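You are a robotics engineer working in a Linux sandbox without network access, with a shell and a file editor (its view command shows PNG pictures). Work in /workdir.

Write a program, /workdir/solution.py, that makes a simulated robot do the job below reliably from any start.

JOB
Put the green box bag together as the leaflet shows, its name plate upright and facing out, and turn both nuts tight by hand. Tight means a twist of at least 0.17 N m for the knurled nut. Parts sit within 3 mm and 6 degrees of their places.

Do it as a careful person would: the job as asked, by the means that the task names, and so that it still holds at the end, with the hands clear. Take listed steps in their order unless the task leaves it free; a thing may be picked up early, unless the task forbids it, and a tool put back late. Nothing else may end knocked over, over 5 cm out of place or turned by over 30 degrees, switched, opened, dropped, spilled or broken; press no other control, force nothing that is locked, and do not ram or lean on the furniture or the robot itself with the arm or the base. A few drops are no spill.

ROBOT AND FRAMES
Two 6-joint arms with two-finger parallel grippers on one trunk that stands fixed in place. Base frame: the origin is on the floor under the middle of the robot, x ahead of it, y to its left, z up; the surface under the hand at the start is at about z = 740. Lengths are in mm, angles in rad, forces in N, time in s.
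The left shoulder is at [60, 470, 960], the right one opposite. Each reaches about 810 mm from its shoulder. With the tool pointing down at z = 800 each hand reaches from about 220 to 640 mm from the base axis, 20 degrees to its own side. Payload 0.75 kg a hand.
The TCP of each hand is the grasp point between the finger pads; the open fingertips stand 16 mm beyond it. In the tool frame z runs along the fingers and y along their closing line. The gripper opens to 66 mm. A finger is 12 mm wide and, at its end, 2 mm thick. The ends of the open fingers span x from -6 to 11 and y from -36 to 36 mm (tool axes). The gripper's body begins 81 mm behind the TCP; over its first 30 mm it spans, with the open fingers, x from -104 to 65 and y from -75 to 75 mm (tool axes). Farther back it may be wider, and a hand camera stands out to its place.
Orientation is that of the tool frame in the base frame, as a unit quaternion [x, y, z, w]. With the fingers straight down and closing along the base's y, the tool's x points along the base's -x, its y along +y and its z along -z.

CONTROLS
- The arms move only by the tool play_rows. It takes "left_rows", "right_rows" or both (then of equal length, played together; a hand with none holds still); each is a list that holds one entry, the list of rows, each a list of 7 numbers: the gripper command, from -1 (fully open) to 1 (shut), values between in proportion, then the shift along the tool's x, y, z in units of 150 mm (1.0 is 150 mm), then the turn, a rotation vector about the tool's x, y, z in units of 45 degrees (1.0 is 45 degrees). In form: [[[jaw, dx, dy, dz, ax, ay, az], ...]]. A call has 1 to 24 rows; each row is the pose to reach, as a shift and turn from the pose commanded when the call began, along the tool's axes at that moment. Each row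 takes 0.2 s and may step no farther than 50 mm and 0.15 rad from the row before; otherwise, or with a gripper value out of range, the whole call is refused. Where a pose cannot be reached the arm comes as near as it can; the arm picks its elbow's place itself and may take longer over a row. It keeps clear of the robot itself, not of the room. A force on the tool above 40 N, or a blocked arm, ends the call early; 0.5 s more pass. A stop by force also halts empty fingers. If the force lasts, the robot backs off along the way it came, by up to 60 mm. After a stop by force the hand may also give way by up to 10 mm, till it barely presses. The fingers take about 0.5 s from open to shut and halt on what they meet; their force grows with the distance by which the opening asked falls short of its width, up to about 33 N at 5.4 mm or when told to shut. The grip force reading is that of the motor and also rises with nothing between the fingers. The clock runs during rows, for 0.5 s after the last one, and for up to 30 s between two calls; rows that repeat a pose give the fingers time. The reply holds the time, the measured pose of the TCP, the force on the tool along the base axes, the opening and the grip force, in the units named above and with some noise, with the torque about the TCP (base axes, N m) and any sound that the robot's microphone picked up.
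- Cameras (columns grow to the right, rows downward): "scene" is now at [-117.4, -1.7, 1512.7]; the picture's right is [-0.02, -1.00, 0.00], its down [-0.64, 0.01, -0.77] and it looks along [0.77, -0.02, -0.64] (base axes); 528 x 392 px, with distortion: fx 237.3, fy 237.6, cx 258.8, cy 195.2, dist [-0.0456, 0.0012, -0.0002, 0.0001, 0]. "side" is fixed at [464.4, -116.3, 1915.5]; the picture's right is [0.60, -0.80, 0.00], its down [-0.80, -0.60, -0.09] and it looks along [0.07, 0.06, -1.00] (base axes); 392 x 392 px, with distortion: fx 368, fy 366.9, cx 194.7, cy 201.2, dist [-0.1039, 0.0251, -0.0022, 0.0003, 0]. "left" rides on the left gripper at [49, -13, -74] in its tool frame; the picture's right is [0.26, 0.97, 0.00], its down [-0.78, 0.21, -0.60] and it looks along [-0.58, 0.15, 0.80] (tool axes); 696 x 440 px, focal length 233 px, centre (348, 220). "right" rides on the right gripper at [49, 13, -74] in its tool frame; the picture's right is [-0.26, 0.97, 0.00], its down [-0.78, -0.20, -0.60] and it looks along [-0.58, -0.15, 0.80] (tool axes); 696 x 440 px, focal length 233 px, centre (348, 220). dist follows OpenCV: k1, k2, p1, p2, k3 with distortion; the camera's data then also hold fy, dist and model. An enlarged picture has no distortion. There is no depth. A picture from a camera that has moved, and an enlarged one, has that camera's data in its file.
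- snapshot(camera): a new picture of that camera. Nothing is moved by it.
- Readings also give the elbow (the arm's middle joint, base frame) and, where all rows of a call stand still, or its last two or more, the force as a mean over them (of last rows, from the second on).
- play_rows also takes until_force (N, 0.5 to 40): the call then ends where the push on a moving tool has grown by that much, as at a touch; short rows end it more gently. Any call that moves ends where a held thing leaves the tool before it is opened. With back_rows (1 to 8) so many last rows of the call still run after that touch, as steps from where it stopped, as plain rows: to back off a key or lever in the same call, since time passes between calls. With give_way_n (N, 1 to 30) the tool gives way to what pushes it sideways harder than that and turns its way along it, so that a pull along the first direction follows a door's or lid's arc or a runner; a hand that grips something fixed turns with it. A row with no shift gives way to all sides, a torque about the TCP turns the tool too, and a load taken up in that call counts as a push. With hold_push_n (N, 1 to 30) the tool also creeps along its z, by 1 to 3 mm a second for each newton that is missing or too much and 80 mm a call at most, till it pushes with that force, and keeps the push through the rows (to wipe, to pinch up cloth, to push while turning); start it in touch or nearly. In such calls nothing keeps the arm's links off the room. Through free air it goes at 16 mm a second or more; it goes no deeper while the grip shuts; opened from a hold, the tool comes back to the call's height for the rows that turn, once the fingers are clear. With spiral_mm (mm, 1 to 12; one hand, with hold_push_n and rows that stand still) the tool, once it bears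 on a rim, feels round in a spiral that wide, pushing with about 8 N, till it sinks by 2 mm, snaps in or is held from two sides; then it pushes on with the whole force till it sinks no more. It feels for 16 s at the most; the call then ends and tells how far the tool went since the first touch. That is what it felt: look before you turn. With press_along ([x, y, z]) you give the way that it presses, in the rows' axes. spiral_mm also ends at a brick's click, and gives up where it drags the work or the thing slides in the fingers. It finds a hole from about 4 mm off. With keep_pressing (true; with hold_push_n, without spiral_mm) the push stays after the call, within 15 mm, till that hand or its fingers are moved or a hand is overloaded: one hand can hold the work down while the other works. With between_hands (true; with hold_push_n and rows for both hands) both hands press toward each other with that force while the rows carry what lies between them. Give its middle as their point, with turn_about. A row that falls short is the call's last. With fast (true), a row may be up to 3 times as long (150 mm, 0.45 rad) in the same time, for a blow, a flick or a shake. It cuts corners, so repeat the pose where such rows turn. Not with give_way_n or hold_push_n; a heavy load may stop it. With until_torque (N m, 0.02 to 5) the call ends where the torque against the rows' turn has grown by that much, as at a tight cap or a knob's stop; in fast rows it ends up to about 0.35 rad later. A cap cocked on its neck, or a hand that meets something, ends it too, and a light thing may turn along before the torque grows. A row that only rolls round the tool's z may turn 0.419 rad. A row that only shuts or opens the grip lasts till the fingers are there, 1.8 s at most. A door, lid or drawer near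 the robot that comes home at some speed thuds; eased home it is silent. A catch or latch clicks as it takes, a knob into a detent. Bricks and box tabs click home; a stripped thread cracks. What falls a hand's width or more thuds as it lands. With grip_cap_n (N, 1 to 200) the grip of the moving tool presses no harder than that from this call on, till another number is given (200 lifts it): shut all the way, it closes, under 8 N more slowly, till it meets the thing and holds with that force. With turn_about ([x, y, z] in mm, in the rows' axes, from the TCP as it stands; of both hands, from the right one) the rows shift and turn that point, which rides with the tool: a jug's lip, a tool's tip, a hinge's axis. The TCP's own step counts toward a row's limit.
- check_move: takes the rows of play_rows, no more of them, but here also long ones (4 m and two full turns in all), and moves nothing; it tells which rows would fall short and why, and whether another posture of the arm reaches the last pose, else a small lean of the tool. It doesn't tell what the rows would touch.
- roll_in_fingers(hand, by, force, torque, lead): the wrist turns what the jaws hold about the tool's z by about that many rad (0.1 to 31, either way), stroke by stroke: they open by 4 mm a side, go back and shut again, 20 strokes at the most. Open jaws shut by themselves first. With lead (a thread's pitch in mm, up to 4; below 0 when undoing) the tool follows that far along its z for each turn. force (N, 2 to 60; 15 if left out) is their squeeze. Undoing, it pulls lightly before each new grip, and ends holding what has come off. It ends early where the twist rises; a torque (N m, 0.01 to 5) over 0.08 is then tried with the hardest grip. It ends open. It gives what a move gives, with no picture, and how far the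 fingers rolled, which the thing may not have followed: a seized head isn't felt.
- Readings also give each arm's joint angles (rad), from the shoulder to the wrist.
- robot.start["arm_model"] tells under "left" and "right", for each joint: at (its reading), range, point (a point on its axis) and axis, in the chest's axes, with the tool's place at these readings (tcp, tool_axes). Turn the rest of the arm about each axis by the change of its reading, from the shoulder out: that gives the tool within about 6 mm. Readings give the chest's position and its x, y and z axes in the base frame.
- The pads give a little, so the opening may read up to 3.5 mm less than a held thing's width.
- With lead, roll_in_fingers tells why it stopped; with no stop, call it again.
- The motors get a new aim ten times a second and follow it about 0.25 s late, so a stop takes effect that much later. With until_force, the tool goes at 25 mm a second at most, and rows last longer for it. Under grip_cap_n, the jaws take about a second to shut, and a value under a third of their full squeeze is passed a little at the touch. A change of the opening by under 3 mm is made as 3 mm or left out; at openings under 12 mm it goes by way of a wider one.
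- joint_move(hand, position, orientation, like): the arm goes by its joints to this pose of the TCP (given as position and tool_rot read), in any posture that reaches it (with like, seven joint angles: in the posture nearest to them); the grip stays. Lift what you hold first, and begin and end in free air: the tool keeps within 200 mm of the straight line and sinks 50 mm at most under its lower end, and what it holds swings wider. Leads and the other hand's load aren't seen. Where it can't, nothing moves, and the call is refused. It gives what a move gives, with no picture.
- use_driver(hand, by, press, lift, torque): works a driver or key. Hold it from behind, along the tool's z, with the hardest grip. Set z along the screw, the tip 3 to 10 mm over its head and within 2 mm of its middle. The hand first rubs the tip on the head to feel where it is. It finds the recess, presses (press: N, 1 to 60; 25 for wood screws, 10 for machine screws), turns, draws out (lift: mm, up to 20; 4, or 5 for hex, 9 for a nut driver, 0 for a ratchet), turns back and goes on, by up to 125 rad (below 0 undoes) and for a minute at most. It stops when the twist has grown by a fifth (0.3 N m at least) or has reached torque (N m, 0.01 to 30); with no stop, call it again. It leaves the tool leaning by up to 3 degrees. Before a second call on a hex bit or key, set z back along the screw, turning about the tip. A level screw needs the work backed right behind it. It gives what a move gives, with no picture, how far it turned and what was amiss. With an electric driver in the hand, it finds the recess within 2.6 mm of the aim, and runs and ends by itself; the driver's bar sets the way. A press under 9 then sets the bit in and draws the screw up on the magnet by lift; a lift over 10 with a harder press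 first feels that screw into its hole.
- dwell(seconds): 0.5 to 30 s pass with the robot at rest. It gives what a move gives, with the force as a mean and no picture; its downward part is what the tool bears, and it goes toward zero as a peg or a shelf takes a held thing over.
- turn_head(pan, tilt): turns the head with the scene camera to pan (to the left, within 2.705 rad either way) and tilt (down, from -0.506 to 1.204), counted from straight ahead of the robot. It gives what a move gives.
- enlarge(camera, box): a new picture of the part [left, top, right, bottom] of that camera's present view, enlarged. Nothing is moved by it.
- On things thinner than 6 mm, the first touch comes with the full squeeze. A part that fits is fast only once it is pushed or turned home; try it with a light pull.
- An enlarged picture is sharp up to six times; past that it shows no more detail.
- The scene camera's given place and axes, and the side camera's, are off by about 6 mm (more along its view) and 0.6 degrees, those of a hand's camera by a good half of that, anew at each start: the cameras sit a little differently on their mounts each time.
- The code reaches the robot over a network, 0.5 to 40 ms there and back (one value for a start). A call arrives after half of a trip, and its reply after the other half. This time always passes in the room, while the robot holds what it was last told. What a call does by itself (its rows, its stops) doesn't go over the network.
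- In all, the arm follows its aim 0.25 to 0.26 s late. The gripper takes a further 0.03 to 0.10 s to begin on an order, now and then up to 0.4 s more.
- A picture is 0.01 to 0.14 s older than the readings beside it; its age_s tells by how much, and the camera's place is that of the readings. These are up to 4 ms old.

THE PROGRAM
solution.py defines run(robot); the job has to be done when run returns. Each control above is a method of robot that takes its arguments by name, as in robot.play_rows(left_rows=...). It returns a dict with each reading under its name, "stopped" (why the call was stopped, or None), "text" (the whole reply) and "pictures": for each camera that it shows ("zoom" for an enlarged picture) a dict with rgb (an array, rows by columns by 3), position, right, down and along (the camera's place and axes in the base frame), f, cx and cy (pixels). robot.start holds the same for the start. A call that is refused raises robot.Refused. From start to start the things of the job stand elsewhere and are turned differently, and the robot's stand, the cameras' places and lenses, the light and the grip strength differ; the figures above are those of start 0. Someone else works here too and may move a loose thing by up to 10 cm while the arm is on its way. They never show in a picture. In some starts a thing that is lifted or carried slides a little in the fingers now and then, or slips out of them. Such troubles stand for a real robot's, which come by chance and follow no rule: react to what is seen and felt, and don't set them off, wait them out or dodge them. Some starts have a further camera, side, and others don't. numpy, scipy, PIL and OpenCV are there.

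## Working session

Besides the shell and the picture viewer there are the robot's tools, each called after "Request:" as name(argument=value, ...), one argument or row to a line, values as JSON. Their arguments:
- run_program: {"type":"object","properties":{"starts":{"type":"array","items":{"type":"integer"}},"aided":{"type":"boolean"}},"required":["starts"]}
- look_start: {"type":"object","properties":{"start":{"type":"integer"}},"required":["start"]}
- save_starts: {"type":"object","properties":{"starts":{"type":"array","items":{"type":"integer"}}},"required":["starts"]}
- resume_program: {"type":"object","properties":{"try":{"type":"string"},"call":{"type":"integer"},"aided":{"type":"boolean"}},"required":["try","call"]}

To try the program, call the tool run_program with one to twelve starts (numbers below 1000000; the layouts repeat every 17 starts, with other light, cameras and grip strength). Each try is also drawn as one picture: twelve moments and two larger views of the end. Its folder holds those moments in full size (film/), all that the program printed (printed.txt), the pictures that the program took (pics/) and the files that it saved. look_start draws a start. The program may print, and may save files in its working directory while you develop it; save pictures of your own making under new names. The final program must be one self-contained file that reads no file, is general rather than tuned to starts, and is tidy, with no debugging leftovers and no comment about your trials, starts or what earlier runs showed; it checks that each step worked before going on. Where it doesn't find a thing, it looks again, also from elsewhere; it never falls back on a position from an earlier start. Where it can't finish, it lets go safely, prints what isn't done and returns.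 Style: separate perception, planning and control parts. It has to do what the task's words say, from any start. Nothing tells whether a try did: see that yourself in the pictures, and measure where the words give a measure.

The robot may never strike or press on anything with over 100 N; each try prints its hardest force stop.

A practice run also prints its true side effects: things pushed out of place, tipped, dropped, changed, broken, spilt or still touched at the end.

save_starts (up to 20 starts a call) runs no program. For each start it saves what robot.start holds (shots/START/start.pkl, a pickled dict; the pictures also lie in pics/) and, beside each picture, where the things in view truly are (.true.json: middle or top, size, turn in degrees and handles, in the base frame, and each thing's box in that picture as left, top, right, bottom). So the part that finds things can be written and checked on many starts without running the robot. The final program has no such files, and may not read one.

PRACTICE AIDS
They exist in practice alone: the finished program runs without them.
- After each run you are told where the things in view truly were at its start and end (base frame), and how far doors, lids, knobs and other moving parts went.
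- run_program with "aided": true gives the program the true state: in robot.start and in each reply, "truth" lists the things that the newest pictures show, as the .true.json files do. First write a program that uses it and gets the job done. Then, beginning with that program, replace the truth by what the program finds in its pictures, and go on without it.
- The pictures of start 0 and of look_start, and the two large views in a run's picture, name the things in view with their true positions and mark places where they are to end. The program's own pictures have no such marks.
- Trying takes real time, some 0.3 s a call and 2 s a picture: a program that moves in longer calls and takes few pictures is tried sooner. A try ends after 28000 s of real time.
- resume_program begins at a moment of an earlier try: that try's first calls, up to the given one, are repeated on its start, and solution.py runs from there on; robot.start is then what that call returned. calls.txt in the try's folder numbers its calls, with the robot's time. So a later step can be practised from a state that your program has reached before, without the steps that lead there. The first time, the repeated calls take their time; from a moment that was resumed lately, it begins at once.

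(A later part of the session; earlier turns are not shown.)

```bash
cd /workdir && cat src/g_*.py; cat src/e_*.py | head -70; cat exp/devhook.py; cat exp/droplab.py; cat ed.py
```

```text
# =============================================================================
# Perception: finding things on the table by colour and outline
# =============================================================================

MAYBE = 0.3
# Hue (degrees, as against the table's colour), its range, and the least strength of colour.
HUES = {"green": (152, 25, 0.2), "red": (-3, 20, 0.45), "brass": (72, 10, 0.3), "tan": (56, 9, 0.17),
        "amber": (47, 13, 0.42)}


def template(bodies, count=110):
    """Points just inside and a little outside the outer edges of some (shape, pose) bodies, with their materials."""
    columns = []
    for shape, place in bodies:
        inside, outside = (shape.at + way * unit(shape.n1 + shape.n2) for way in (-2.0, 5.0))
        hull = ConvexHull(shape.points).equations
        exposed = (outside @ hull[:, :3].T + hull[:, 3]).max(1) > 2
        telling = shape.trusted & (shape.outer < 0) & (shape.inner != MATERIAL["steel"])
        columns.append((apply(place, inside), apply(place, outside), shape.inner, shape.length * telling * (0.1 + exposed)))
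    inside, outside, materials, lengths = map(np.concatenate, zip(*columns))
    sums = np.cumsum(lengths / np.sqrt(np.bincount(materials, lengths)[materials] + 1e-9))
    pick = np.searchsorted(sums, (np.arange(count) + 0.5) / count * sums[-1])
    return inside[pick], outside[pick], materials[pick]


def likenesses(tones, table_tones):
    """For each material, how much a picture's tones look like it, going by tones that are mostly the table's."""
    tones = tones - np.median(table_tones[table_tones[:, 2] >= np.percentile(table_tones[:, 2], 40)], 0)
    hue, strength, dark = np.arctan2(tones[..., 1], tones[..., 0]), norm(tones[..., :2]), tones[..., 2] < -0.75
    maps = {name: np.exp(-0.5 * (wrapped(hue - middle * DEG) / (reach * DEG)) ** 4)
            * np.clip(2 * strength / least - 1.3, 0, 1) for name, (middle, reach, least) in HUES.items()}
    maps["brass"] = np.maximum(maps["brass"], (tones[..., 2] > -0.1) & (strength > 0.25) & (abs(hue - 1.6) < 0.45))
    maps["steel"] = np.clip((-tones[..., :2] @ (0.88, 0.47) - 0.018) / 0.035, 0, 1) * (tones[..., 1] < 0.04)
    maps["table"] = np.exp(-(strength / 0.075) ** 4) * ~dark * (1 - maps["steel"])
    maps["black"] = dark & (strength < 0.17)
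    return {MATERIAL[name]: values.astype(np.float32) for name, values in maps.items()}


class Sorted:
    """A picture sorted into materials. What is dark or taken up by a known body may hide anything."""

    def __init__(self, picture, eye, known):
        self.picture, self.eye = picture, eye
        table = picture.pixels(eye, box(*np.linspace(*WORK_AREA, 60).T, (TABLE,)))[None]
        maps = likenesses(tone(picture.smooth), tone(picture.colours(table))[picture.holds(table)])
        unknown = self._taken_up(known) | (maps[MATERIAL["black"]] > 0)
        self.maps = {material: np.where(unknown, np.float32(MAYBE), values) for material, values in maps.items()}

    def _taken_up(self, bodies):
        mask = np.zeros(self.picture.size[::-1], np.uint8)
        for shape, place in bodies:
            for corners in shape.corners:
                corners = apply(place, corners)
                if apply(inverse(self.eye), corners)[:, 2].min() > 20:
                    cv2.fillConvexPoly(mask, cv2.convexHull(self.picture.pixels(self.eye, corners).astype(np.int32)), 1)
        return cv2.dilate(mask, np.ones((5, 5), np.uint8)) > 0

    def likeness(self, material, points):
        """How likely the material is at a table (two axes) of points; below zero where they are out of view."""
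        pixels = self.picture.pixels(self.eye, points).astype(np.float32)
        values = cv2.remap(self.maps[material], pixels, None, cv2.INTER_LINEAR, borderMode=cv2.BORDER_REPLICATE)
        return np.where(self.picture.holds(pixels, 0), values, np.float32(-1))


class Overview:
    """Some pictures of the table, in which to try a thing at every place and turn."""

    CELL, BORDER = 3.0, 50

    def __init__(self, pictures, world, known):
        self.views = [Sorted(picture, world.place(picture.camera), world.bodies(known)) for picture in pictures]
        low, high = WORK_AREA[0] - self.BORDER * self.CELL, WORK_AREA[1] + self.BORDER * self.CELL
        self.grid = np.stack(np.meshgrid(*map(np.arange, low, high, [self.CELL] * 2), indexing="ij"), -1)
        self.levels = {}

    def _likeness(self, material, points):
        values = np.max([view.likeness(material, points) for view in self.views], 0)
        return np.where(values < 0, np.float32(MAYBE), values)

    def _level(self, material, z):
        if (material, z) not in self.levels:
            points = np.dstack([self.grid, np.full(self.grid.shape[:2], TABLE + z)])
            self.levels[material, z] = self._likeness(material, points)
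        return self.levels[material, z]

    def score(self, body):
        """How much of a body shows at its place; well under MAYBE means that it isn't there."""
        points, _, materials = template([body])
        return sum(self._likeness(m, points[None, materials == m]).sum() for m in set(materials)) / len(points)

    def matches(self, bodies, turns, most=3):
        """The best (score, pose) for a group of bodies that stands on the table, at one of the turns."""
        inside, outside, materials = template(bodies)
        rows, columns = np.array(self.grid.shape[:2]) - 2 * self.BORDER
        scores = np.zeros((len(turns), rows, columns), np.float32)
        for points, weight in ((outside, -0.5), (inside, 1.0)):
            levels = [self._level(m, 3 * round(z / 3)) for m, z in zip(materials, points[:, 2])]
            for score, yaw in zip(scores, turns):
                cells = np.round((points @ rot_z(yaw).T)[:, :2] / self.CELL).astype(int) + self.BORDER
                score += weight / len(points) * sum(level[i:i + rows, j:j + columns] for level, (i, j) in zip(levels, cells))
        found = []
        for _ in range(most):
            k, i, j = np.unravel_index(scores.argmax(), scores.shape)
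            at = self.grid[i + self.BORDER, j + self.BORDER]
            found.append((scores[k, i, j], pose((*at, TABLE), rot_z(turns[k]))))
            scores[:, max(i - 6, 0):i + 7, max(j - 6, 0):j + 7] = 0
        return [(score, place) for score, place in found if score > 0.25]


def guesses(overview, name, load):
    """Poses that the colours suggest for a thing that stands upright and carries a load of parts, best first."""
    kind = kind_of(name)
    loads = [(kind_of(part).shape, offset) for part, offset in load.items()
             if name != "bag" or part in ("rim", "handle")]
    turns = [0.0] if kind.is_round else np.arange(0, 360 / len(kind.alike), 4) * DEG
    return [place for _, place in overview.matches([(kind.shape, np.eye(4))] + loads, turns)]


# =============================================================================
# Perception: finding a part that may lie anyhow
# =============================================================================

class Evidence:
    """Where a picture shows each material and the known things don't account for it (up to 1), and where they do
    account for what it shows (down to -1)."""

    STEP = 2

    def __init__(self, picture, world):
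        self.picture, self.eye = picture, world.place(picture.camera)
        grid = np.dstack(np.meshgrid(*(np.arange(0, n, self.STEP) for n in picture.size)))
        self.rays = np.dstack([(grid - picture.centre) / picture.f, np.ones(grid.shape[:2])]) @ self.eye[:3, :3].T
        origin, bodies = self.eye[:3, 3], [body for body in world.in_the_way(picture.camera, None) if body[0] is not SHADE]
        depth, expected = (a.reshape(grid.shape[:2]) for a in cast(bodies, origin, self.rays.reshape(-1, 3))[:2])
        to_table = (TABLE - origin[2]) / np.minimum(self.rays[..., 2], -1e-3)
        spots = (origin + self.rays * to_table[..., None])[..., :2]
        bare = np.isinf(depth) & ((spots > WORK_AREA[0] - 20) & (spots < WORK_AREA[1])).all(-1)
        self.depth = np.minimum(depth, to_table).astype(np.float32)
        self.scale = picture.f / self.STEP / np.median(to_table)
        tones = tone(picture.colours(grid))
        maps = likenesses(tones, tones[bare] if bare.sum() > 300 else tones.reshape(-1, 3))
        looks = maps | {MATERIAL["steel"]: 1.0}
        known = np.max([self._spread(expected == m, 2.5) * looks[m] for m in np.unique(expected)], 0)
        maps[MATERIAL["glass"]] = np.maximum(known, 0.3 * (tones[..., 2] > np.median(tones[..., 2]) - 0.75))
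        maps[MATERIAL["steel"]] = np.maximum(0.7 * known, maps[MATERIAL["steel"]])
        sharp = np.array([(maps.get(m, known) - known) * (bare | np.isfinite(depth)) for m in MATERIAL.values()])
        sharp = np.array([np.minimum(values, cv2.medianBlur(values, 3)) for values in sharp.astype(np.float32)])
        self.maps = {reach: np.array([cv2.GaussianBlur(self._spread(values, reach), (0, 0), max(reach * self.scale, 0.6))
                                      for values in sharp]) for reach in (3.0, 1.2, 0.0)}

    def _spread(self, values, reach):
        size = 2 * round(reach * self.scale) + 1
        return cv2.dilate(values.astype(np.float32), cv2.getStructuringElement(cv2.MORPH_ELLIPSE, (size, size)))

    def score(self, places, skin, reach):
        """How well some poses of a skin cover what is unaccounted for; about 1 if all of it is in plain view."""
        points, normals, materials = skin
        seen = (inverse(self.eye) @ places).astype(np.float32)
        at = points.astype(np.float32) @ seen[:, :3, :3].transpose(0, 2, 1) + seen[:, None, :3, 3]
        facing = -np.einsum("npk,npk->np", normals.astype(np.float32) @ seen[:, :3, :3].transpose(0, 2, 1), at) / norm(at)
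        depth, (rows, columns) = np.maximum(at[..., 2], 1), self.depth.shape
        u, v = ((at[..., k] / depth * self.picture.f + self.picture.centre[k]) / self.STEP + 0.5 for k in (0, 1))
        inside = (u > 0) & (u < columns) & (v > 0) & (v < rows) & (depth > 20)
        cell = np.where(inside, v.astype(int) * columns + u.astype(int), 0)
        values = self.maps[reach].reshape(len(MATERIAL), -1)[materials, cell]
        return 4 * np.mean(values * np.maximum(facing, 0) * (inside & (depth < self.depth.ravel()[cell] + 6)), 1)


@lru_cache(None)
def skin_of(kind):
    points, normals, materials = kind.shape.skin(260 if kind is KINDS["mirror"] else 160)
    if kind is KINDS["mirror"]:
        materials = np.where((np.abs(points - kind.shape.middle)[:, ::2] < GLASS).all(1), MATERIAL["glass"], materials)
    return points, normals, materials


def on_table(shape, places, height=0.0):
    """The poses raised or lowered until the shape's lowest point is at a height over the table."""
    places = places.copy()
    places[..., 2, 3] = TABLE + height - (places[..., 2, :3] @ shape.hull.T).min(-1)
    return places


def height_of(shape, places):
    return places[..., 2, 3] - on_table(shape, places)[..., 2, 3]


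class PoseSearch:
    """Tries a part in all poses against the evidence of some pictures, not far from where it was last known."""

    def __init__(self, name, views, near):
        self.kind, self.views, self.near = kind_of(name), views, near
        self.shape, self.skin, self.rng = self.kind.shape, skin_of(self.kind), np.random.default_rng(0)

    def middles(self, places):
        return places[..., :3, :3] @ self.shape.middle + places[..., :3, 3]

    def score(self, places, reach=0.0):
        flat = places.reshape(-1, 4, 4)
        total = np.concatenate([sum(view.score(part, self.skin, reach) for view in self.views)
                                for part in np.array_split(flat, len(flat) // 2000 + 1)])
        far = np.maximum(norm((self.middles(flat) - self.near)[:, :2]) - 150, 0)
        return (total - far / 2000 - np.minimum(height_of(self.shape, flat), 30) / 200).reshape(places.shape[:-2])

    def _seeds(self, view, count):
        """Poses that put some point of the part on a telling pixel; most of them rest on the table."""
        rng, (points, _, materials) = self.rng, self.skin
        material = np.bincount(materials[materials != MATERIAL["glass"]]).argmax()
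        chances = np.maximum(view.maps[0.0][material] - 0.2, 1e-9).ravel().astype(float)
        rays = view.rays.reshape(-1, 3)[rng.choice(len(chances), count, p=chances / chances.sum())]
        tilts = rng.normal(size=(count, 3)) * rng.choice([0, 0, 0.15, 0.4, 2], count)[:, None]
        places = np.array(self.kind.rests)[rng.integers(len(self.kind.rests), size=count)]
        places[:, :3, :3] = (Rotation.from_rotvec(np.outer(rng.uniform(0, 2 * np.pi, count), UP))
                             * Rotation.from_rotvec(tilts)).as_matrix() @ places[:, :3, :3]
        places = on_table(self.shape, places, rng.uniform(0, 125, count) * (rng.random(count) < 0.25))
        offsets = np.einsum("nij,nj->ni", places[:, :3, :3], rng.choice(points[materials == material], count))
        ways = (places[:, 2, 3] + offsets[:, 2] - view.eye[2, 3]) / np.minimum(rays[:, 2], -1e-3)
        places[:, :3, 3] = view.eye[:3, 3] + rays * ways[:, None] - offsets
        return places

    def _distinct(self, places, most, reach, apart, marks=None):
        """The best of the poses that differ by more than some mm at some marks (if none: at the part's ends)."""
        places = places[np.argsort(-self.score(places, reach))[:1500]]
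        if marks is None:
            axis = np.outer((0, 1), self.shape.high * UP)
            marks = axis if self.kind.is_round else box(*zip(self.shape.low, self.shape.high))
        outline = np.array([(places @ alike)[:, :3] @ np.c_[marks, np.ones(len(marks))].T for alike in self.kind.alike])
        left, picked = np.ones(len(places), bool), []
        while left.any() and len(picked) < most:
            picked.append(left.argmax())
            left &= np.linalg.norm(outline - outline[0, picked[-1]], axis=2).max(2).min(0) > apart
        return places[picked]

    def climb(self, places, reach, size, rounds, level=False):
        """Improves each pose by random steps of about a size (mm) that shrink; level: only along the table."""
        ways = np.r_[1, 1, 1 - level, np.r_[1 - level, 1 - level, 1] / np.clip(self.shape.high[0], 8, 45)]
        for size in size * np.geomspace(1, 0.4, rounds):
            steps = self.rng.normal(size=(len(places), 36, 6)) * size * ways * (self.rng.random((len(places), 36, 6)) < 0.6)
            steps[:, 0] = 0
            trials = np.repeat(places[:, None], 36, 1)
            turns = Rotation.from_rotvec(steps[..., 3:].reshape(-1, 3)).as_matrix().reshape(-1, 36, 3, 3)
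            trials[..., :3, :3] = turns @ trials[..., :3, :3]
            trials[..., :3, 3] += self.middles(places)[:, None] + steps[..., :3] - self.middles(trials)
            trials = on_table(self.shape, trials, np.maximum(height_of(self.shape, trials), 0))
            places = trials[np.arange(len(places)), self.score(trials, reach).argmax(1)]
< truncated lines 248-331 >
...ail < 0.7 or clear[8:20].mean() < 0.3:
        return None, False
    fits = np.array([lettering_fit(face.tones[::way, ::way], clear[::way, ::way]) for way in BOTH])
    if fits.max() > 0.6 and np.ptp(fits) > 0.15:
        return face.flips[fits.argmax()], True
    blank = fits.max() < 0.45 and clear.mean() > 0.6 and strokes(face.tones)[clear].std() < 0.012
    return kind_of(name).flips[2] if blank and face.is_front else None, False


def read_flare(picture, world, name):
    """The same for a divider, whose groove flares at the top: there the groove's sides lie farther out."""
    face = Face(picture, world, name, np.arange(-8, 8.1, 0.25), np.arange(89, 0.9, -0.5))
    if face.detail < 1.8 or not face.clear[[0, 20, -21, -1]].all():
        return None, False
    slopes, flares = np.gradient(face.tones, axis=1), []
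    for rows in (slopes, slopes[::-1]):
        end, plain = rows[1:4].mean(0), rows[12:20].mean(0)
        flares.append(sum((np.roll(end, -way * 5) - end)[side] @ plain[side] / (plain[14:51] @ plain[14:51])
                          for way, side in ((-1, slice(14, 28)), (1, slice(37, 51)))))
    return (face.flips[np.argmax(flares)], True) if np.ptp(flares) > 0.25 else (None, False)


READERS = {"plate": read_lettering, "divider 1": read_flare, "divider 2": read_flare}


# =============================================================================
# Perception: the edges of a known shape in a picture
# =============================================================================

class Picture:
    """A picture without distortion, from the named camera, with the arms' readings at the time."""

    def __init__(self, camera, data, readings=None):
        rgb = np.ascontiguousarray(data["rgb"][..., :3])
        self.camera, self.readings = camera + " camera", readings
        self.f, self.centre = float(data["f"]), np.array([data["cx"], data["cy"]], float) - 0.5
        if "dist" in data:
            lens = np.array([[self.f, 0, self.centre[0]], [0, data["fy"], self.centre[1]], [0, 0, 1]])
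            plain = np.array([[self.f, 0, self.centre[0]], [0, self.f, self.centre[1]], [0, 0, 1]])
            rgb = cv2.undistort(rgb, lens, np.asarray(data["dist"], float), None, plain)
        self.smooth = cv2.GaussianBlur(rgb.astype(np.float32), (0, 0), 0.7)
        self.size = np.array(rgb.shape[1::-1])
        axes = np.array([data["right"], data["down"], data["along"]], float).T
        self.given = pose(data["position"], Rotation.from_matrix(axes).as_matrix())

    def pixels(self, eye, points):
        local = apply(inverse(eye), points)
        return self.centre + self.f * local[..., :2] / np.maximum(local[..., 2:], 1.0)

    def holds(self, pixels, margin=3):
        return ((pixels > margin) & (pixels < self.size - 1 - margin)).all(-1)

    def colours(self, pixels):
        """Colours at a table (two axes) of pixels."""
        return cv2.remap(self.smooth, np.ascontiguousarray(pixels, np.float32), None, cv2.INTER_LINEAR,
                         borderMode=cv2.BORDER_REPLICATE)


def cast(bodies, origin, rays, skip=-1):
    """First hits of rays on (shape, pose) bodies, skipping pieces of the first: t, material and normal."""
    first, material, normal = np.full(len(rays), np.inf), np.zeros(len(rays), int), np.zeros((len(rays), 3))
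    for shape, place in bodies:
        t, m, n = shape.cast(apply(inverse(place), origin), rays @ place[:3, :3], skip)
        nearer, skip = t < first, -1
        first[nearer], material[nearer], normal[nearer] = t[nearer], m[nearer], n[nearer] @ place[:3, :3].T
    return first, material, normal


class Edges:
    """Sample points on those edges of the first body that a picture should show, with the change of tone across
    each, and how far each moves across itself (pixels) as the body shifts and turns."""

    def __init__(self, picture, eye, bodies, most=350):
        shape, place = bodies[0]
        origin, axes = eye[:3, 3], place[:3, :3]
        index, near, far, across, outline = shape.edges_seen_from(apply(inverse(place), origin))
        points = apply(place, shape.at[index])
        depth = (points - origin) @ eye[:3, 2]
        span = shape.length[index] * norm(np.cross(shape.along[index] @ axes.T, unit(points - origin)))
        span *= picture.f / np.maximum(depth, 1) * (picture.holds(picture.pixels(eye, points)) & (depth > 25))
        spacing = max(3.0, span.sum() / (2.5 * most))
        pick = np.flatnonzero(np.diff(np.floor(np.cumsum(span) / spacing), prepend=0) > 0)
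        index, points, depth, outline = index[pick], points[pick], depth[pick], outline[pick]
        near, far, across = near[pick] @ axes.T, far[pick] @ axes.T, across[pick] @ axes.T
        aside = across * (1.5 * depth / picture.f)[:, None]
        rays = np.vstack([points + aside, points, points - aside]) - origin
        t, material, normal = cast(bodies, origin, rays, np.tile(shape.piece[index], 3))
        hidden_by = (1 - t.reshape(3, -1)) * norm(points - origin)
        seen = (hidden_by[1] < 0.6) & (hidden_by.max(0) < 1.0 + 6 * norm(aside))
        inner = shape.inner[index]
        outer = np.where(outline, material[:len(index)], np.where(shape.outer[index] >= 0, shape.outer[index], inner))
        change = TONES[outer] - TONES[inner]
        shading = 0.5 * (np.where(outline, normal[:len(index), 2], far[:, 2]) - near[:, 2])


import pickle,time,sys,os,traceback
np.set_printoptions(precision=2,suppress=True,linewidth=160)
import builtins
_out=open('log.txt','w')
def print(*a,**k):
    builtins.print(*a,file=_out,flush=True)
    if str(a[0]).startswith(('EXC','Not done','Done','Setback')): builtins.print(*a)
LOG=[];MEAS=[];T0=time.time()
class Tap:
    def __init__(s,r): s._r=r;s.start=r.start;s.Refused=r.Refused;LOG.append(('start',{},r.start))
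    def __getattr__(s,name):
        def f(**k):
            r=getattr(s._r,name)(**k);Tap.N+=1;LOG.append((name,k,r))
            if r.get('stopped'): print('  STOP',Tap.N,name,r['stopped'])
            t=r.get('text','')
            for l in t.split('\n'):
                if 'sound' in l.lower() or 'hear' in l.lower() or 'thud' in l or 'click' in l: print('  SOUND',Tap.N,l[:200])
            return r
        return f
Tap.N=0
_measure=World.measure
def measure_(self,picture,name):
    before=self.snapshot();j=dict(self.joints);g=dict(self.gap);a=self.relative(picture.camera,name)
    share=_measure(self,picture,name);b=self.relative(picture.camera,name)
    d=step_between(np.eye(4),inverse(a)@b)*[1,1,1,57.3,57.3,57.3]
    if share is not None:
        MEAS.append(dict(call=Tap.N,name=name,share=share,before=before[:3]+(np.diag(before[3]).astype(np.float32),),after=self.snapshot()[:3],joints=j,gap=g,lw=float(self.shapes['lining'].high[1]*2)))
        print(f'   m{len(MEAS)-1} c{Tap.N} {picture.camera[:-7]} f{picture.f:.0f} {name} {share:.2f}',' '.join(f'{x:.1f}' for x in d))
    return share
World.measure=measure_
def _trace(cls,name,show=lambda s,a,r:''):
    fn=getattr(cls,name)
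    def w(s,*a,**k):
        n=Tap.N;t=time.process_time()
        r=fn(s,*a,**k);print(f'{" " if cls is not Job else "== "}{name} c{n}-{Tap.N} {time.process_time()-t:.0f}s',show(s,a,r));return r
    setattr(cls,name,w)
_trace(Arm,'settle',lambda s,a,r:f"{r} miss {np.array(s.miss(*a[:3]))} sag {(s.sag*1000).round()}")
_trace(Hand,'take',lambda s,a,r:f"{a[0]} {s.name} lean {a[1].lean/DEG:.0f} gap {s.arm.gap} off {step_between(inverse(a[1].tool),s.world.relative(s.name,a[0]))*[1,1,1,57.3,57.3,57.3]}")
for _n in ('set_down','press_on','steady_bag'): _trace(Hand,_n,lambda s,a,r:f"{s.name} F {s.link.last[s.name+'_ft_force']}")
_trace(Insertion,'_engage',lambda s,a,r:f"{r} height {s.height():.1f}")
_trace(Insertion,'_sinks_to',lambda s,a,r:f"{r} {np.array(s.arm.miss(a[0],s.hand.underside(),-UP))} Fz {s.hand.link.last[s.hand.name+'_ft_force'][2]}")
_trace(ThreadStart,'_takes',lambda s,a,r:f"{r} height {s.height():.1f}")
_trace(NutTurning,'_take_anew',lambda s,a,r:f"nut {s.world.local[s.nut][2,3]-125:.1f} in hand {s.world.relative(s.hand.name,s.nut)[:3,3]} gap {s.arm.gap} bag {s.world.place('bag')[:2,3]} {yaw_of(s.world.place('bag'))/DEG:.1f}")
_trace(NutTurning,'_turn_firmly',lambda s,a,r:f"in hand {s.world.relative(s.hand.name,s.nut)[:3,3]} gap {s.arm.gap} "+' '.join(f"{x*100:.0f}" for x in r))
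_trace(Arm,'press',lambda s,a,r:f"{r} {s.link.last[s.hand+'_ft_force']} q-c {((s.world.joints[s.hand]-s.command)*1000).round()}")
_trace(Job,'_height_in_bag',lambda s,a,r:f"{a[1]} {r if r is None else round(r,1)}")
_score=Overview.score;SC=[]
def score_(s,b): r=_score(s,b);SC.append(r);return r
Overview.score=score_
_gone=Eyes._gone
def gone_(s,p,n): r=_gone(s,p,n);SC[-1]=f"{n[:2]}{SC[-1]*100:.0f}";return r
Eyes._gone=gone_
def _sc(s,a,r):
    t=' '.join(SC);SC.clear();return t+f" unknown {[n for n in THINGS if not s.world.knows(n)]}"
_trace(Eyes,'review_table',_sc)
for _n in ('survey','bring_bag','fit','tighten'): _trace(Job,_n,lambda s,a,r:f"{a} t={time.time()-T0:.0f} clock {s.link.last.get('clock')} "+(str(step_between(SEATS[a[0]],s.world.relative('bag',a[0]))*[1,1,1,57.3,57.3,57.3]) if a else ''))
PLAY=[];_play=Arm._play
def play_(s,commands,**k):
    q0=s.world.joints[s.hand];c0=s.command
    try: _play(s,commands,**k)
    finally: PLAY.append(dict(call=Tap.N,hand=s.hand,q0=q0,c0=c0,commands=np.array(commands),q=s.world.joints[s.hand],side=s.side.copy(),sag=s.sag.copy(),by=sys._getframe(1).f_code.co_name,load=s.world.riding_on(s.hand)))
Arm._play=play_
STATES=[];RESUME=None
_persist=Job.persist
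def persist_(job,step,*a):
    w=job.world
    if a and not any(x.part for x in job.hands.values()): STATES.append(dict(call=Tap.N,tag=('' if step==job.fit else 'tighten ')+a[0],snap=w.snapshot(),joints=dict(w.joints),gap=dict(w.gap),
        arms={h:(x.arm.command,x.arm.opening,x.arm.sag,x.arm.side) for h,x in job.hands.items()},
        whole={c:{k:v for k,v in p.__dict__.items() if k!='smooth'} for c,p in job.eyes.whole.items()}))
    return _persist(job,step,*a)
Job.persist=persist_
def resumed(robot):
    S=RESUME;Tap.N=S['call'];LOG.extend([('none',{},{})]*S['call'])
    job=Job.__new__(Job);w=job.world=World(np.eye(4));w.restore(S['snap']);w.joints=dict(S['joints']);w.gap=dict(S['gap'])
    job.link=Link(robot,w);e=job.eyes=Eyes.__new__(Eyes);e.link,e.world,e.whole=job.link,w,{}
    for c,d in S['whole'].items(): e.whole[c]=Picture.__new__(Picture);e.whole[c].__dict__.update(d)
    job.hands={h:Hand(job.link,w,e,h) for h in HANDS}
    for h,x in job.hands.items(): x.arm.command,x.arm.opening,x.arm.sag,x.arm.side=S['arms'][h]
    names=list(SEATS);job.tried=[]
    steps=[(job.fit,n,n) for n in names]+[(job.tighten,n,'tighten '+n) for n in NUTS];tags=[x[2] for x in steps]
    for f,n,_ in steps[tags.index(S['tag']):tags.index(S['until'])+1]: job.persist(f,n)
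_run=run
def run(robot):
    try: (resumed if RESUME else _run)(Tap(robot))
    except Exception as e: print("EXC",repr(e),[f"{f.name}:{f.lineno}" for f in traceback.extract_tb(e.__traceback__) if f.name!="w"])
    finally:
        for _,_,r in LOG:
            for p in (r.get('pictures') or {}).values(): p.pop('rgb',None)
        pickle.dump(dict(log=LOG,meas=MEAS,play=PLAY,states=STATES),open('dev.pkl','wb'))

import random
def drop_on_way(hand,goal,frac):
    arm=hand.arm
    cmds=arm._commands(arm._paced(Surroundings(arm.world,arm.hand).route(goal,arm.gap),30))
    k=max(1,int(frac*len(cmds)));first=max(0,k-12)
    if first: arm._play(cmds[:first])
    part=cmds[first:k+2];rows=arm._rows(part);jaw=1-2*min(arm.gap+9,WIDEST)/WIDEST
    for r in rows[arm.hand+'_rows'][0][k-1-first:]: r[0]=jaw
    arm.opening=min(arm.gap+9,WIDEST)
    arm.link.call('play_rows',**rows);arm.command=part[-1]
    at=arm.world.tool_at(arm.hand,cmds[k-1])@arm.world.relative(arm.hand,hand.part)
    print('DROP',hand.part,f'{k}/{len(cmds)}',at[:3,3]-[0,0,TABLE])
    return at
TRUE={'lining':'bag lining','divider':'divider','mirror':'mirror panel','plate':'name plate','rim':'bag rim','handle':'handle','washer':'washer','nut':'nut'}
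def lab(robot):
    job=Job(robot);w=job.world;e=job.eyes
    job.persist(job.survey);job.persist(job.bring_bag)
    for f in FITS.values(): f.hosts=('bag',)
    rng=random.Random(int(abs(w.place('holder')[0,3])*100))
    for name in ('mirror','plate','divider 1','divider 2','nut 1','nut 2','washer 1','washer 2','rim','handle','lining'):
        try:
            e.review_table()
            if not w.knows(name): print('SKIP',name);continue
            pl=job._planner(name);carry=pl.to_seat(w.place(name))
            if not carry.hand:
                p=pl._feasible_picks(w.place(name))
                if not p: print('SKIP2',name);continue
                carry=Carry(0,p[0][1],p[0][2],np.eye(4))
            hand=job._take(name,carry)
            goal=hand.tool_for(raised(seat_of(w,name),fit_of(name).entry+20)@carry.goal)
            if room_in_joints(w.joints_for(hand.name,goal))<0: goal=pose((330,150*SIDE[hand.name],hand.arm.tool[2,3]),hand.arm.tool[:3,:3])
            at=drop_on_way(hand,goal,rng.uniform(0,0.85))
            w.forget(name);hand.release(hand.arm.opening);hand.arm.rise(60);hand.arm.open_to(WIDEST);hand.park()
            c0=Tap.N
            for ys in ((-20, 520), (-520, 20)): e.picture("scene", np.vstack([box((215, 750), ys, (TABLE,)), box((720,), ys, (TABLE + 90,))]), 0)
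            T=[t for r in LOG[-2:] for t in r[2].get('truth',[]) if TRUE[name.split()[0]] in t['name']]
            t=min(T,key=lambda t:norm(np.array(t['centre'][:2])-at[:2,3]));c=np.array(t['centre'])
            print('LIES',name,c-[0,0,TABLE],t['yaw'],'tilt',t['tilt'],t['foot_top_z'],'moved',round(norm(c[:2]-at[:2,3])),'call',c0)
            r=max(t['size'])/2+10;pts=c+box((-r,r),(-r,r),(0,))
            e.picture('scene',pts,10)
            views=[]
            for hn in sorted(HANDS,key=lambda h:-SIDE[h]*c[1]):
                around=Surroundings(w,hn)
                tools=[pose(c+[0,0,60+r*0.9],pointing_down(y*DEG,0))@shift(15,0,0) for y in range(0,360,30)]
                costs=[around.cost(x,WIDEST) for x in tools]
                if min(costs)<np.inf:
                    h=job.hands[hn];h.arm.travel(tools[int(np.argmin(costs))]);e.picture(hn,pts,15);views.append(dict(call=Tap.N,hand=hn,joints=dict(w.joints),gap=dict(w.gap),snap=w.snapshot()));h.park();break
            CASES.append(dict(name=name,at=at,truth=t,call=c0,views=views,snap=w.snapshot(),joints=dict(w.joints),gap=dict(w.gap)))
        except Setback as s:
            print('Setback',name,s);job.clear_hands()
            for h in job.hands.values():
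                if h.part: w.forget(h.part);h.release(WIDEST)
        except ValueError as s: print('Setback: lost',name,s)
CASES=[]
def _run(robot):
    try: lab(robot)
    finally: pickle.dump(CASES,open('cases.pkl','wb'))
def sub(f,a,b):
    f=f if '/' in f else __import__('glob').glob(f'/workdir/src/{f}*')[0]
    s=open(f).read(); assert s.count(a)==1,(f,a,s.count(a)); open(f,'w').write(s.replace(a,b))
```

```bash
cd /workdir && sed -n 243,336p src/g_*.py; sed -n 70,150p src/e_*.py
```

```text
            turns = Rotation.from_rotvec(steps[..., 3:].reshape(-1, 3)).as_matrix().reshape(-1, 36, 3, 3)
            trials[..., :3, :3] = turns @ trials[..., :3, :3]
            trials[..., :3, 3] += self.middles(places)[:, None] + steps[..., :3] - self.middles(trials)
            trials = on_table(self.shape, trials, np.maximum(height_of(self.shape, trials), 0))
            places = trials[np.arange(len(places)), self.score(trials, reach).argmax(1)]
        return places

    def best(self, most, by_middle=False):
        """The poses that fit best, however the part may be supported; by_middle: each at a spot of its own."""
        size, spots = min(norm(self.shape.high - self.shape.low) / 14, 8), self.shape.middle[None] if by_middle else None
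        places = np.vstack([self._seeds(view, 16000 // len(self.views)) for view in self.views])
        for count, reach, step, rounds in ((50, 3.0, 1, 7), (20, 1.2, 0.5, 9), (10, 0.0, 0.25, 12)):
            places = self.climb(self._distinct(places, count, reach, (1 + step) * size, spots), reach, step * size, rounds)
        return self._distinct(places, most, 0.0, 50 if by_middle else 1.5 * size, spots)

    def _at_rest(self, rest, middle):
        """Poses in one of the ways to rest on the table. Colours tell where a round part is, but hardly its turn."""
        yaws = np.arange(0, 360, 360 if self.kind.is_round and is_upright(rest) else 24) * DEG
        places = np.array([pose((0, 0, TABLE), rot_z(yaw)) @ rest for yaw in yaws])
        places[:, :2, 3] += (middle - self.middles(places))[:, :2]
        if self.kind.is_round:
            return places
        places = self.climb(self.climb(places, 3.0, 8, 8, True), 1.2, 2, 6, True)
        return self._distinct(self.climb(places, 0.0, 1, 6, True), 2, 0.0, 12)

    def guesses(self):
        """Poses for the edges to choose from, each with how far it may be off and how much it is favoured."""
        kind, free = self.kind, list(self.best(3))
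        resting = [place for rest in kind.rests for place in self._at_rest(rest, self.middles(free[0]))]
        found = [(place @ flip, spread(2, 2, 4, 4), 0.0) for place in free + resting * (not kind.is_round)
                 for flip in kind.flips[:1 if kind.is_flat else 2]]
        found += [(place, spread(2, 0.2, 0.1, 0.1) if is_upright(place) else spread(2, 0.5, 4, 8), 0.05)
                  for place in resting * kind.is_round]
        return [guess for guess in found if self.score(guess[0]) > 0.55 * self.score(free[0])]


# =============================================================================
# Perception: which way up a part is
# =============================================================================

def surface(picture, world, name, points):
    """The log brightness at a table (two axes) of points on a part, and which of them are in plain view."""
    eye, points = world.place(picture.camera), apply(world.place(name), points)
    pixels = picture.pixels(eye, points)
    hidden = cast(world.in_the_way(picture.camera, name), eye[:3, 3], points.reshape(-1, 3) - eye[:3, 3])[0] < 1
    return tone(picture.colours(pixels))[..., 2], picture.holds(pixels) & ~hidden.reshape(points.shape[:2])


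def hole_shows(picture, world, nut):
    """Up to 1 if a nut is dark where its hole should show, down to -1 if it isn't."""
    facing = -unit(world.relative(nut, picture.camera)[:3, 3])[2]
    tones, clear = surface(picture, world, nut, np.array([circle(0, 0, 0, radius) for radius in (2, 3.7, 5.5, 7)]))
    if facing < 0.25 or clear.mean() < 0.6:
        return 0.0
    return facing * np.clip((np.median(tones[2:]) - np.median(tones[:2], 1).min()) / 0.45 - 1, -1, 1)


class Face:
    """The face of a flat part that is turned to a camera, as a table of log brightness: rows z, columns x. flips
    tells the two ways that the part may truly lie if this is its front: as in the table, or upside down."""

    def __init__(self, picture, world, name, xs, zs):
        kind = kind_of(name)
        view = world.relative(name, picture.camera)[:3, 3] - kind.shape.middle
        self.is_front = view[1] < 0
        self.flips = kind.flips[:2] if self.is_front else kind.flips[2:]
        points = np.dstack(np.broadcast_arrays(xs, kind.shape.low[1], zs[:, None]))
        self.tones, self.clear = surface(picture, world, name, apply(self.flips[0], points))
        self.detail = picture.f * abs(view[1]) / (view @ view)  # pixels to the mm


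def strokes(values):
    return cv2.GaussianBlur(values, (0, 0), 0.8) - cv2.GaussianBlur(values, (0, 0), 3.5, sigmaY=0.8)


def lettering_fit(tones, clear):
    """The best correlation of some tones with the lettering, which may be a little off their middle."""
    model = strokes(np.repeat(LETTERING, 2, 0))
    found, weights = -strokes(np.ascontiguousarray(tones)) * clear, np.ascontiguousarray(clear, np.float32)
    product, power, model_power = (cv2.matchTemplate(a, b, cv2.TM_CCORR) for a, b in (
        (found, model), (found ** 2, np.ones_like(model)), (weights, model ** 2)))
    return (product / np.sqrt(np.maximum(power * model_power, 1e-9))).max()


def read_lettering(picture, world, name):
    """The flip that the plate's pose needs (None if the picture doesn't tell), and whether that settles it."""
    face = Face(picture, world, name, np.arange(-21.25, 21.5, 0.5), np.arange(22.75, 9, -0.5))
    clear = cv2.erode(face.clear.astype(np.uint8), np.ones((5, 11), np.uint8)) > 0
    if face.detail < 0.7 or clear[8:20].mean() < 0.3:
        return None, False
    fits = np.array([lettering_fit(face.tones[::way, ::way], clear[::way, ::way]) for way in BOTH])
    if fits.max() > 0.6 and np.ptp(fits) > 0.15:
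        return face.flips[fits.argmax()], True
    blank = fits.max() < 0.45 and clear.mean() > 0.6 and strokes(face.tones)[clear].std() < 0.012
        shading = 0.5 * (np.where(outline, normal[:len(index), 2], far[:, 2]) - near[:, 2])
        change[:, 2] = np.where(inner == outer, shading * MATTE[inner], change[:, 2])
        self.picture, self.points, self.change, self.extent = picture, points[seen], change[seen], spacing * seen.sum()
        self.same, self.scale = (inner == outer)[seen], picture.f / depth[seen]
        grazed = shape.sharp[index] & (np.sum(near * unit(origin - points), 1) < 0.5)
        self.faint = self.same | ((inner == MATERIAL["brass"]) & (grazed | (outer == MATERIAL["black"])))[seen]
        self.pixels = picture.pixels(eye, self.points)
        tangent = unit(picture.pixels(eye, self.points + 0.1 * shape.along[index[seen]] @ axes.T) - self.pixels)
        self.normal = tangent[:, ::-1] * [1, -1]
        outward = picture.pixels(eye, self.points + 0.1 * across[seen]) - self.pixels
        self.normal *= np.sign(np.sum(self.normal * outward, 1))[:, None]
        flat = (self.pixels - picture.centre) / picture.f
        slope = (np.c_[self.normal, -np.sum(self.normal * flat, 1)] * self.scale[:, None]) @ eye[:3, :3].T
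        self.rows = np.c_[slope, np.cross(self.points - place[:3, 3], slope)]

    def __len__(self):
        return len(self.points)

    def doubt(self, covariance):
        """How unsure (pixels) the place of each sample is."""
        return np.sqrt(np.sum(self.rows @ covariance * self.rows, 1))

    def profiles(self, reach):
        """For each sample and each offset across it (pixels): how well an edge there fits, and its exact offset."""
        offsets = np.arange(-reach - 3, reach + 4)
        line = self.pixels[:, None] + offsets[None, :, None] * self.normal[:, None]
        tangent = self.normal[:, None, ::-1] * [1, -1]
        strip = sum(self.picture.colours(line + k * tangent) for k in (-2.4, -1.2, 0, 1.2, 2.4)) / 5
        steep = norm(strip[:, 2:] - strip[:, :-2])
        before, here, after = steep[:, 1:-3], steep[:, 2:-2], steep[:, 3:-1]
        peak = (here >= before) & (here > after)
        exact = offsets[3:-3] + peak * 0.5 * (after - before) / (np.abs(2 * here - before - after) + 1e-6)
        contrast = np.maximum(here - 2.5, 0) / (strip[:, 3:-3].mean(2) + 30)
        tones = tone(strip)
        found = (tones[:, 6:] + tones[:, 5:-1] - tones[:, :-6] - tones[:, 1:-5]) / 2
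        stress = np.where(self.same[:, None], [0.0, 0.0, 1.0], [1.0, 1.0, 0.06])
        size = np.sum(self.change ** 2 * stress, 1)
        part = np.sum(found * (self.change * stress)[:, None], 2) / (size[:, None] + 1e-6)
        agree = np.where(self.same[:, None], np.clip(0.3 + part * 4, 0, 0.8), np.clip(part * 2.5, 0.03, 1))
        agree = np.where(size[:, None] < 0.03, 0.5, agree)
        return peak * agree * contrast / (contrast + 0.06) * self.picture.holds(line[:, 3:-3], 1), exact

    def search(self, covariance, pull):
        """The step that best puts the samples on edges, out of those that the covariance and the pull toward the
        expected pose allow; by rounds of random trials that close in."""
        information = np.linalg.inv(covariance)
        reach = int(np.clip(3.5 * self.doubt(covariance).max(), 8, 130))
        scores = self.profiles(reach)[0].astype(np.float32)
        rng, mean, first_cell = np.random.default_rng(0), np.zeros(6), np.arange(len(self)) * scores.shape[1]
        covariance = covariance * 2
        for _ in range(9):
            blur = np.clip(0.25 * np.median(self.doubt(covariance)), 1.0, 8.0)
            soft = scores.copy()
            for k in range(1, min(int(2.5 * blur), reach) + 1):
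                fade = np.float32(np.exp(-0.5 * (k / blur) ** 2))
                soft[:, k:] = np.maximum(soft[:, k:], fade * scores[:, :-k])
                soft[:, :-k] = np.maximum(soft[:, :-k], fade * scores[:, k:])
            soft[:, [0, -1]] = 0
            trials = rng.multivariate_normal(mean, covariance, 1500, method="eigh", check_valid="ignore")
            trials[0] = mean
            cells = np.clip(trials @ self.rows.T + reach + 0.5, 0, 2 * reach).astype(int)
            merit = 150 * soft.ravel()[cells + first_cell].mean(1)
            merit += trials @ pull - 0.5 * np.sum(trials @ information * trials, 1)
            best = trials[np.argsort(-merit)[:40]]
            mean = best[:15].mean(0)
            covariance = 0.9 * (best - mean).T @ (best - mean) / len(best) + 0.1 * covariance
        return mean

    def refine(self, covariance, pull, width):
        """Least squares on the edges within a width (pixels) of the samples: the step, what the edges tell about
        the pose (information), and the share of the samples that lie on an edge."""
        scores, exact = self.profiles(int(3 * width) + 3)
        noise = np.hypot(0.4, 0.12 * self.scale)
        window, step = np.hypot(width, noise)[:, None], np.zeros(6)
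        for _ in range(6):
            chance = scores * np.exp(-0.5 * ((exact - (self.rows @ step)[:, None]) / window) ** 2)
            target = np.sum(chance ** 3 * exact, 1) / (np.sum(chance ** 3, 1) + 1e-12)
            weight = chance.max(1) / (6 * noise ** 2)
            told = self.rows.T @ (self.rows * weight[:, None])
            step = np.linalg.solve(np.linalg.inv(covariance) + told, pull + self.rows.T @ (weight * target))
        return step, told, np.average(chance.max(1) > 0.15, weights=np.where(self.faint, 0.25, 1.0))
```

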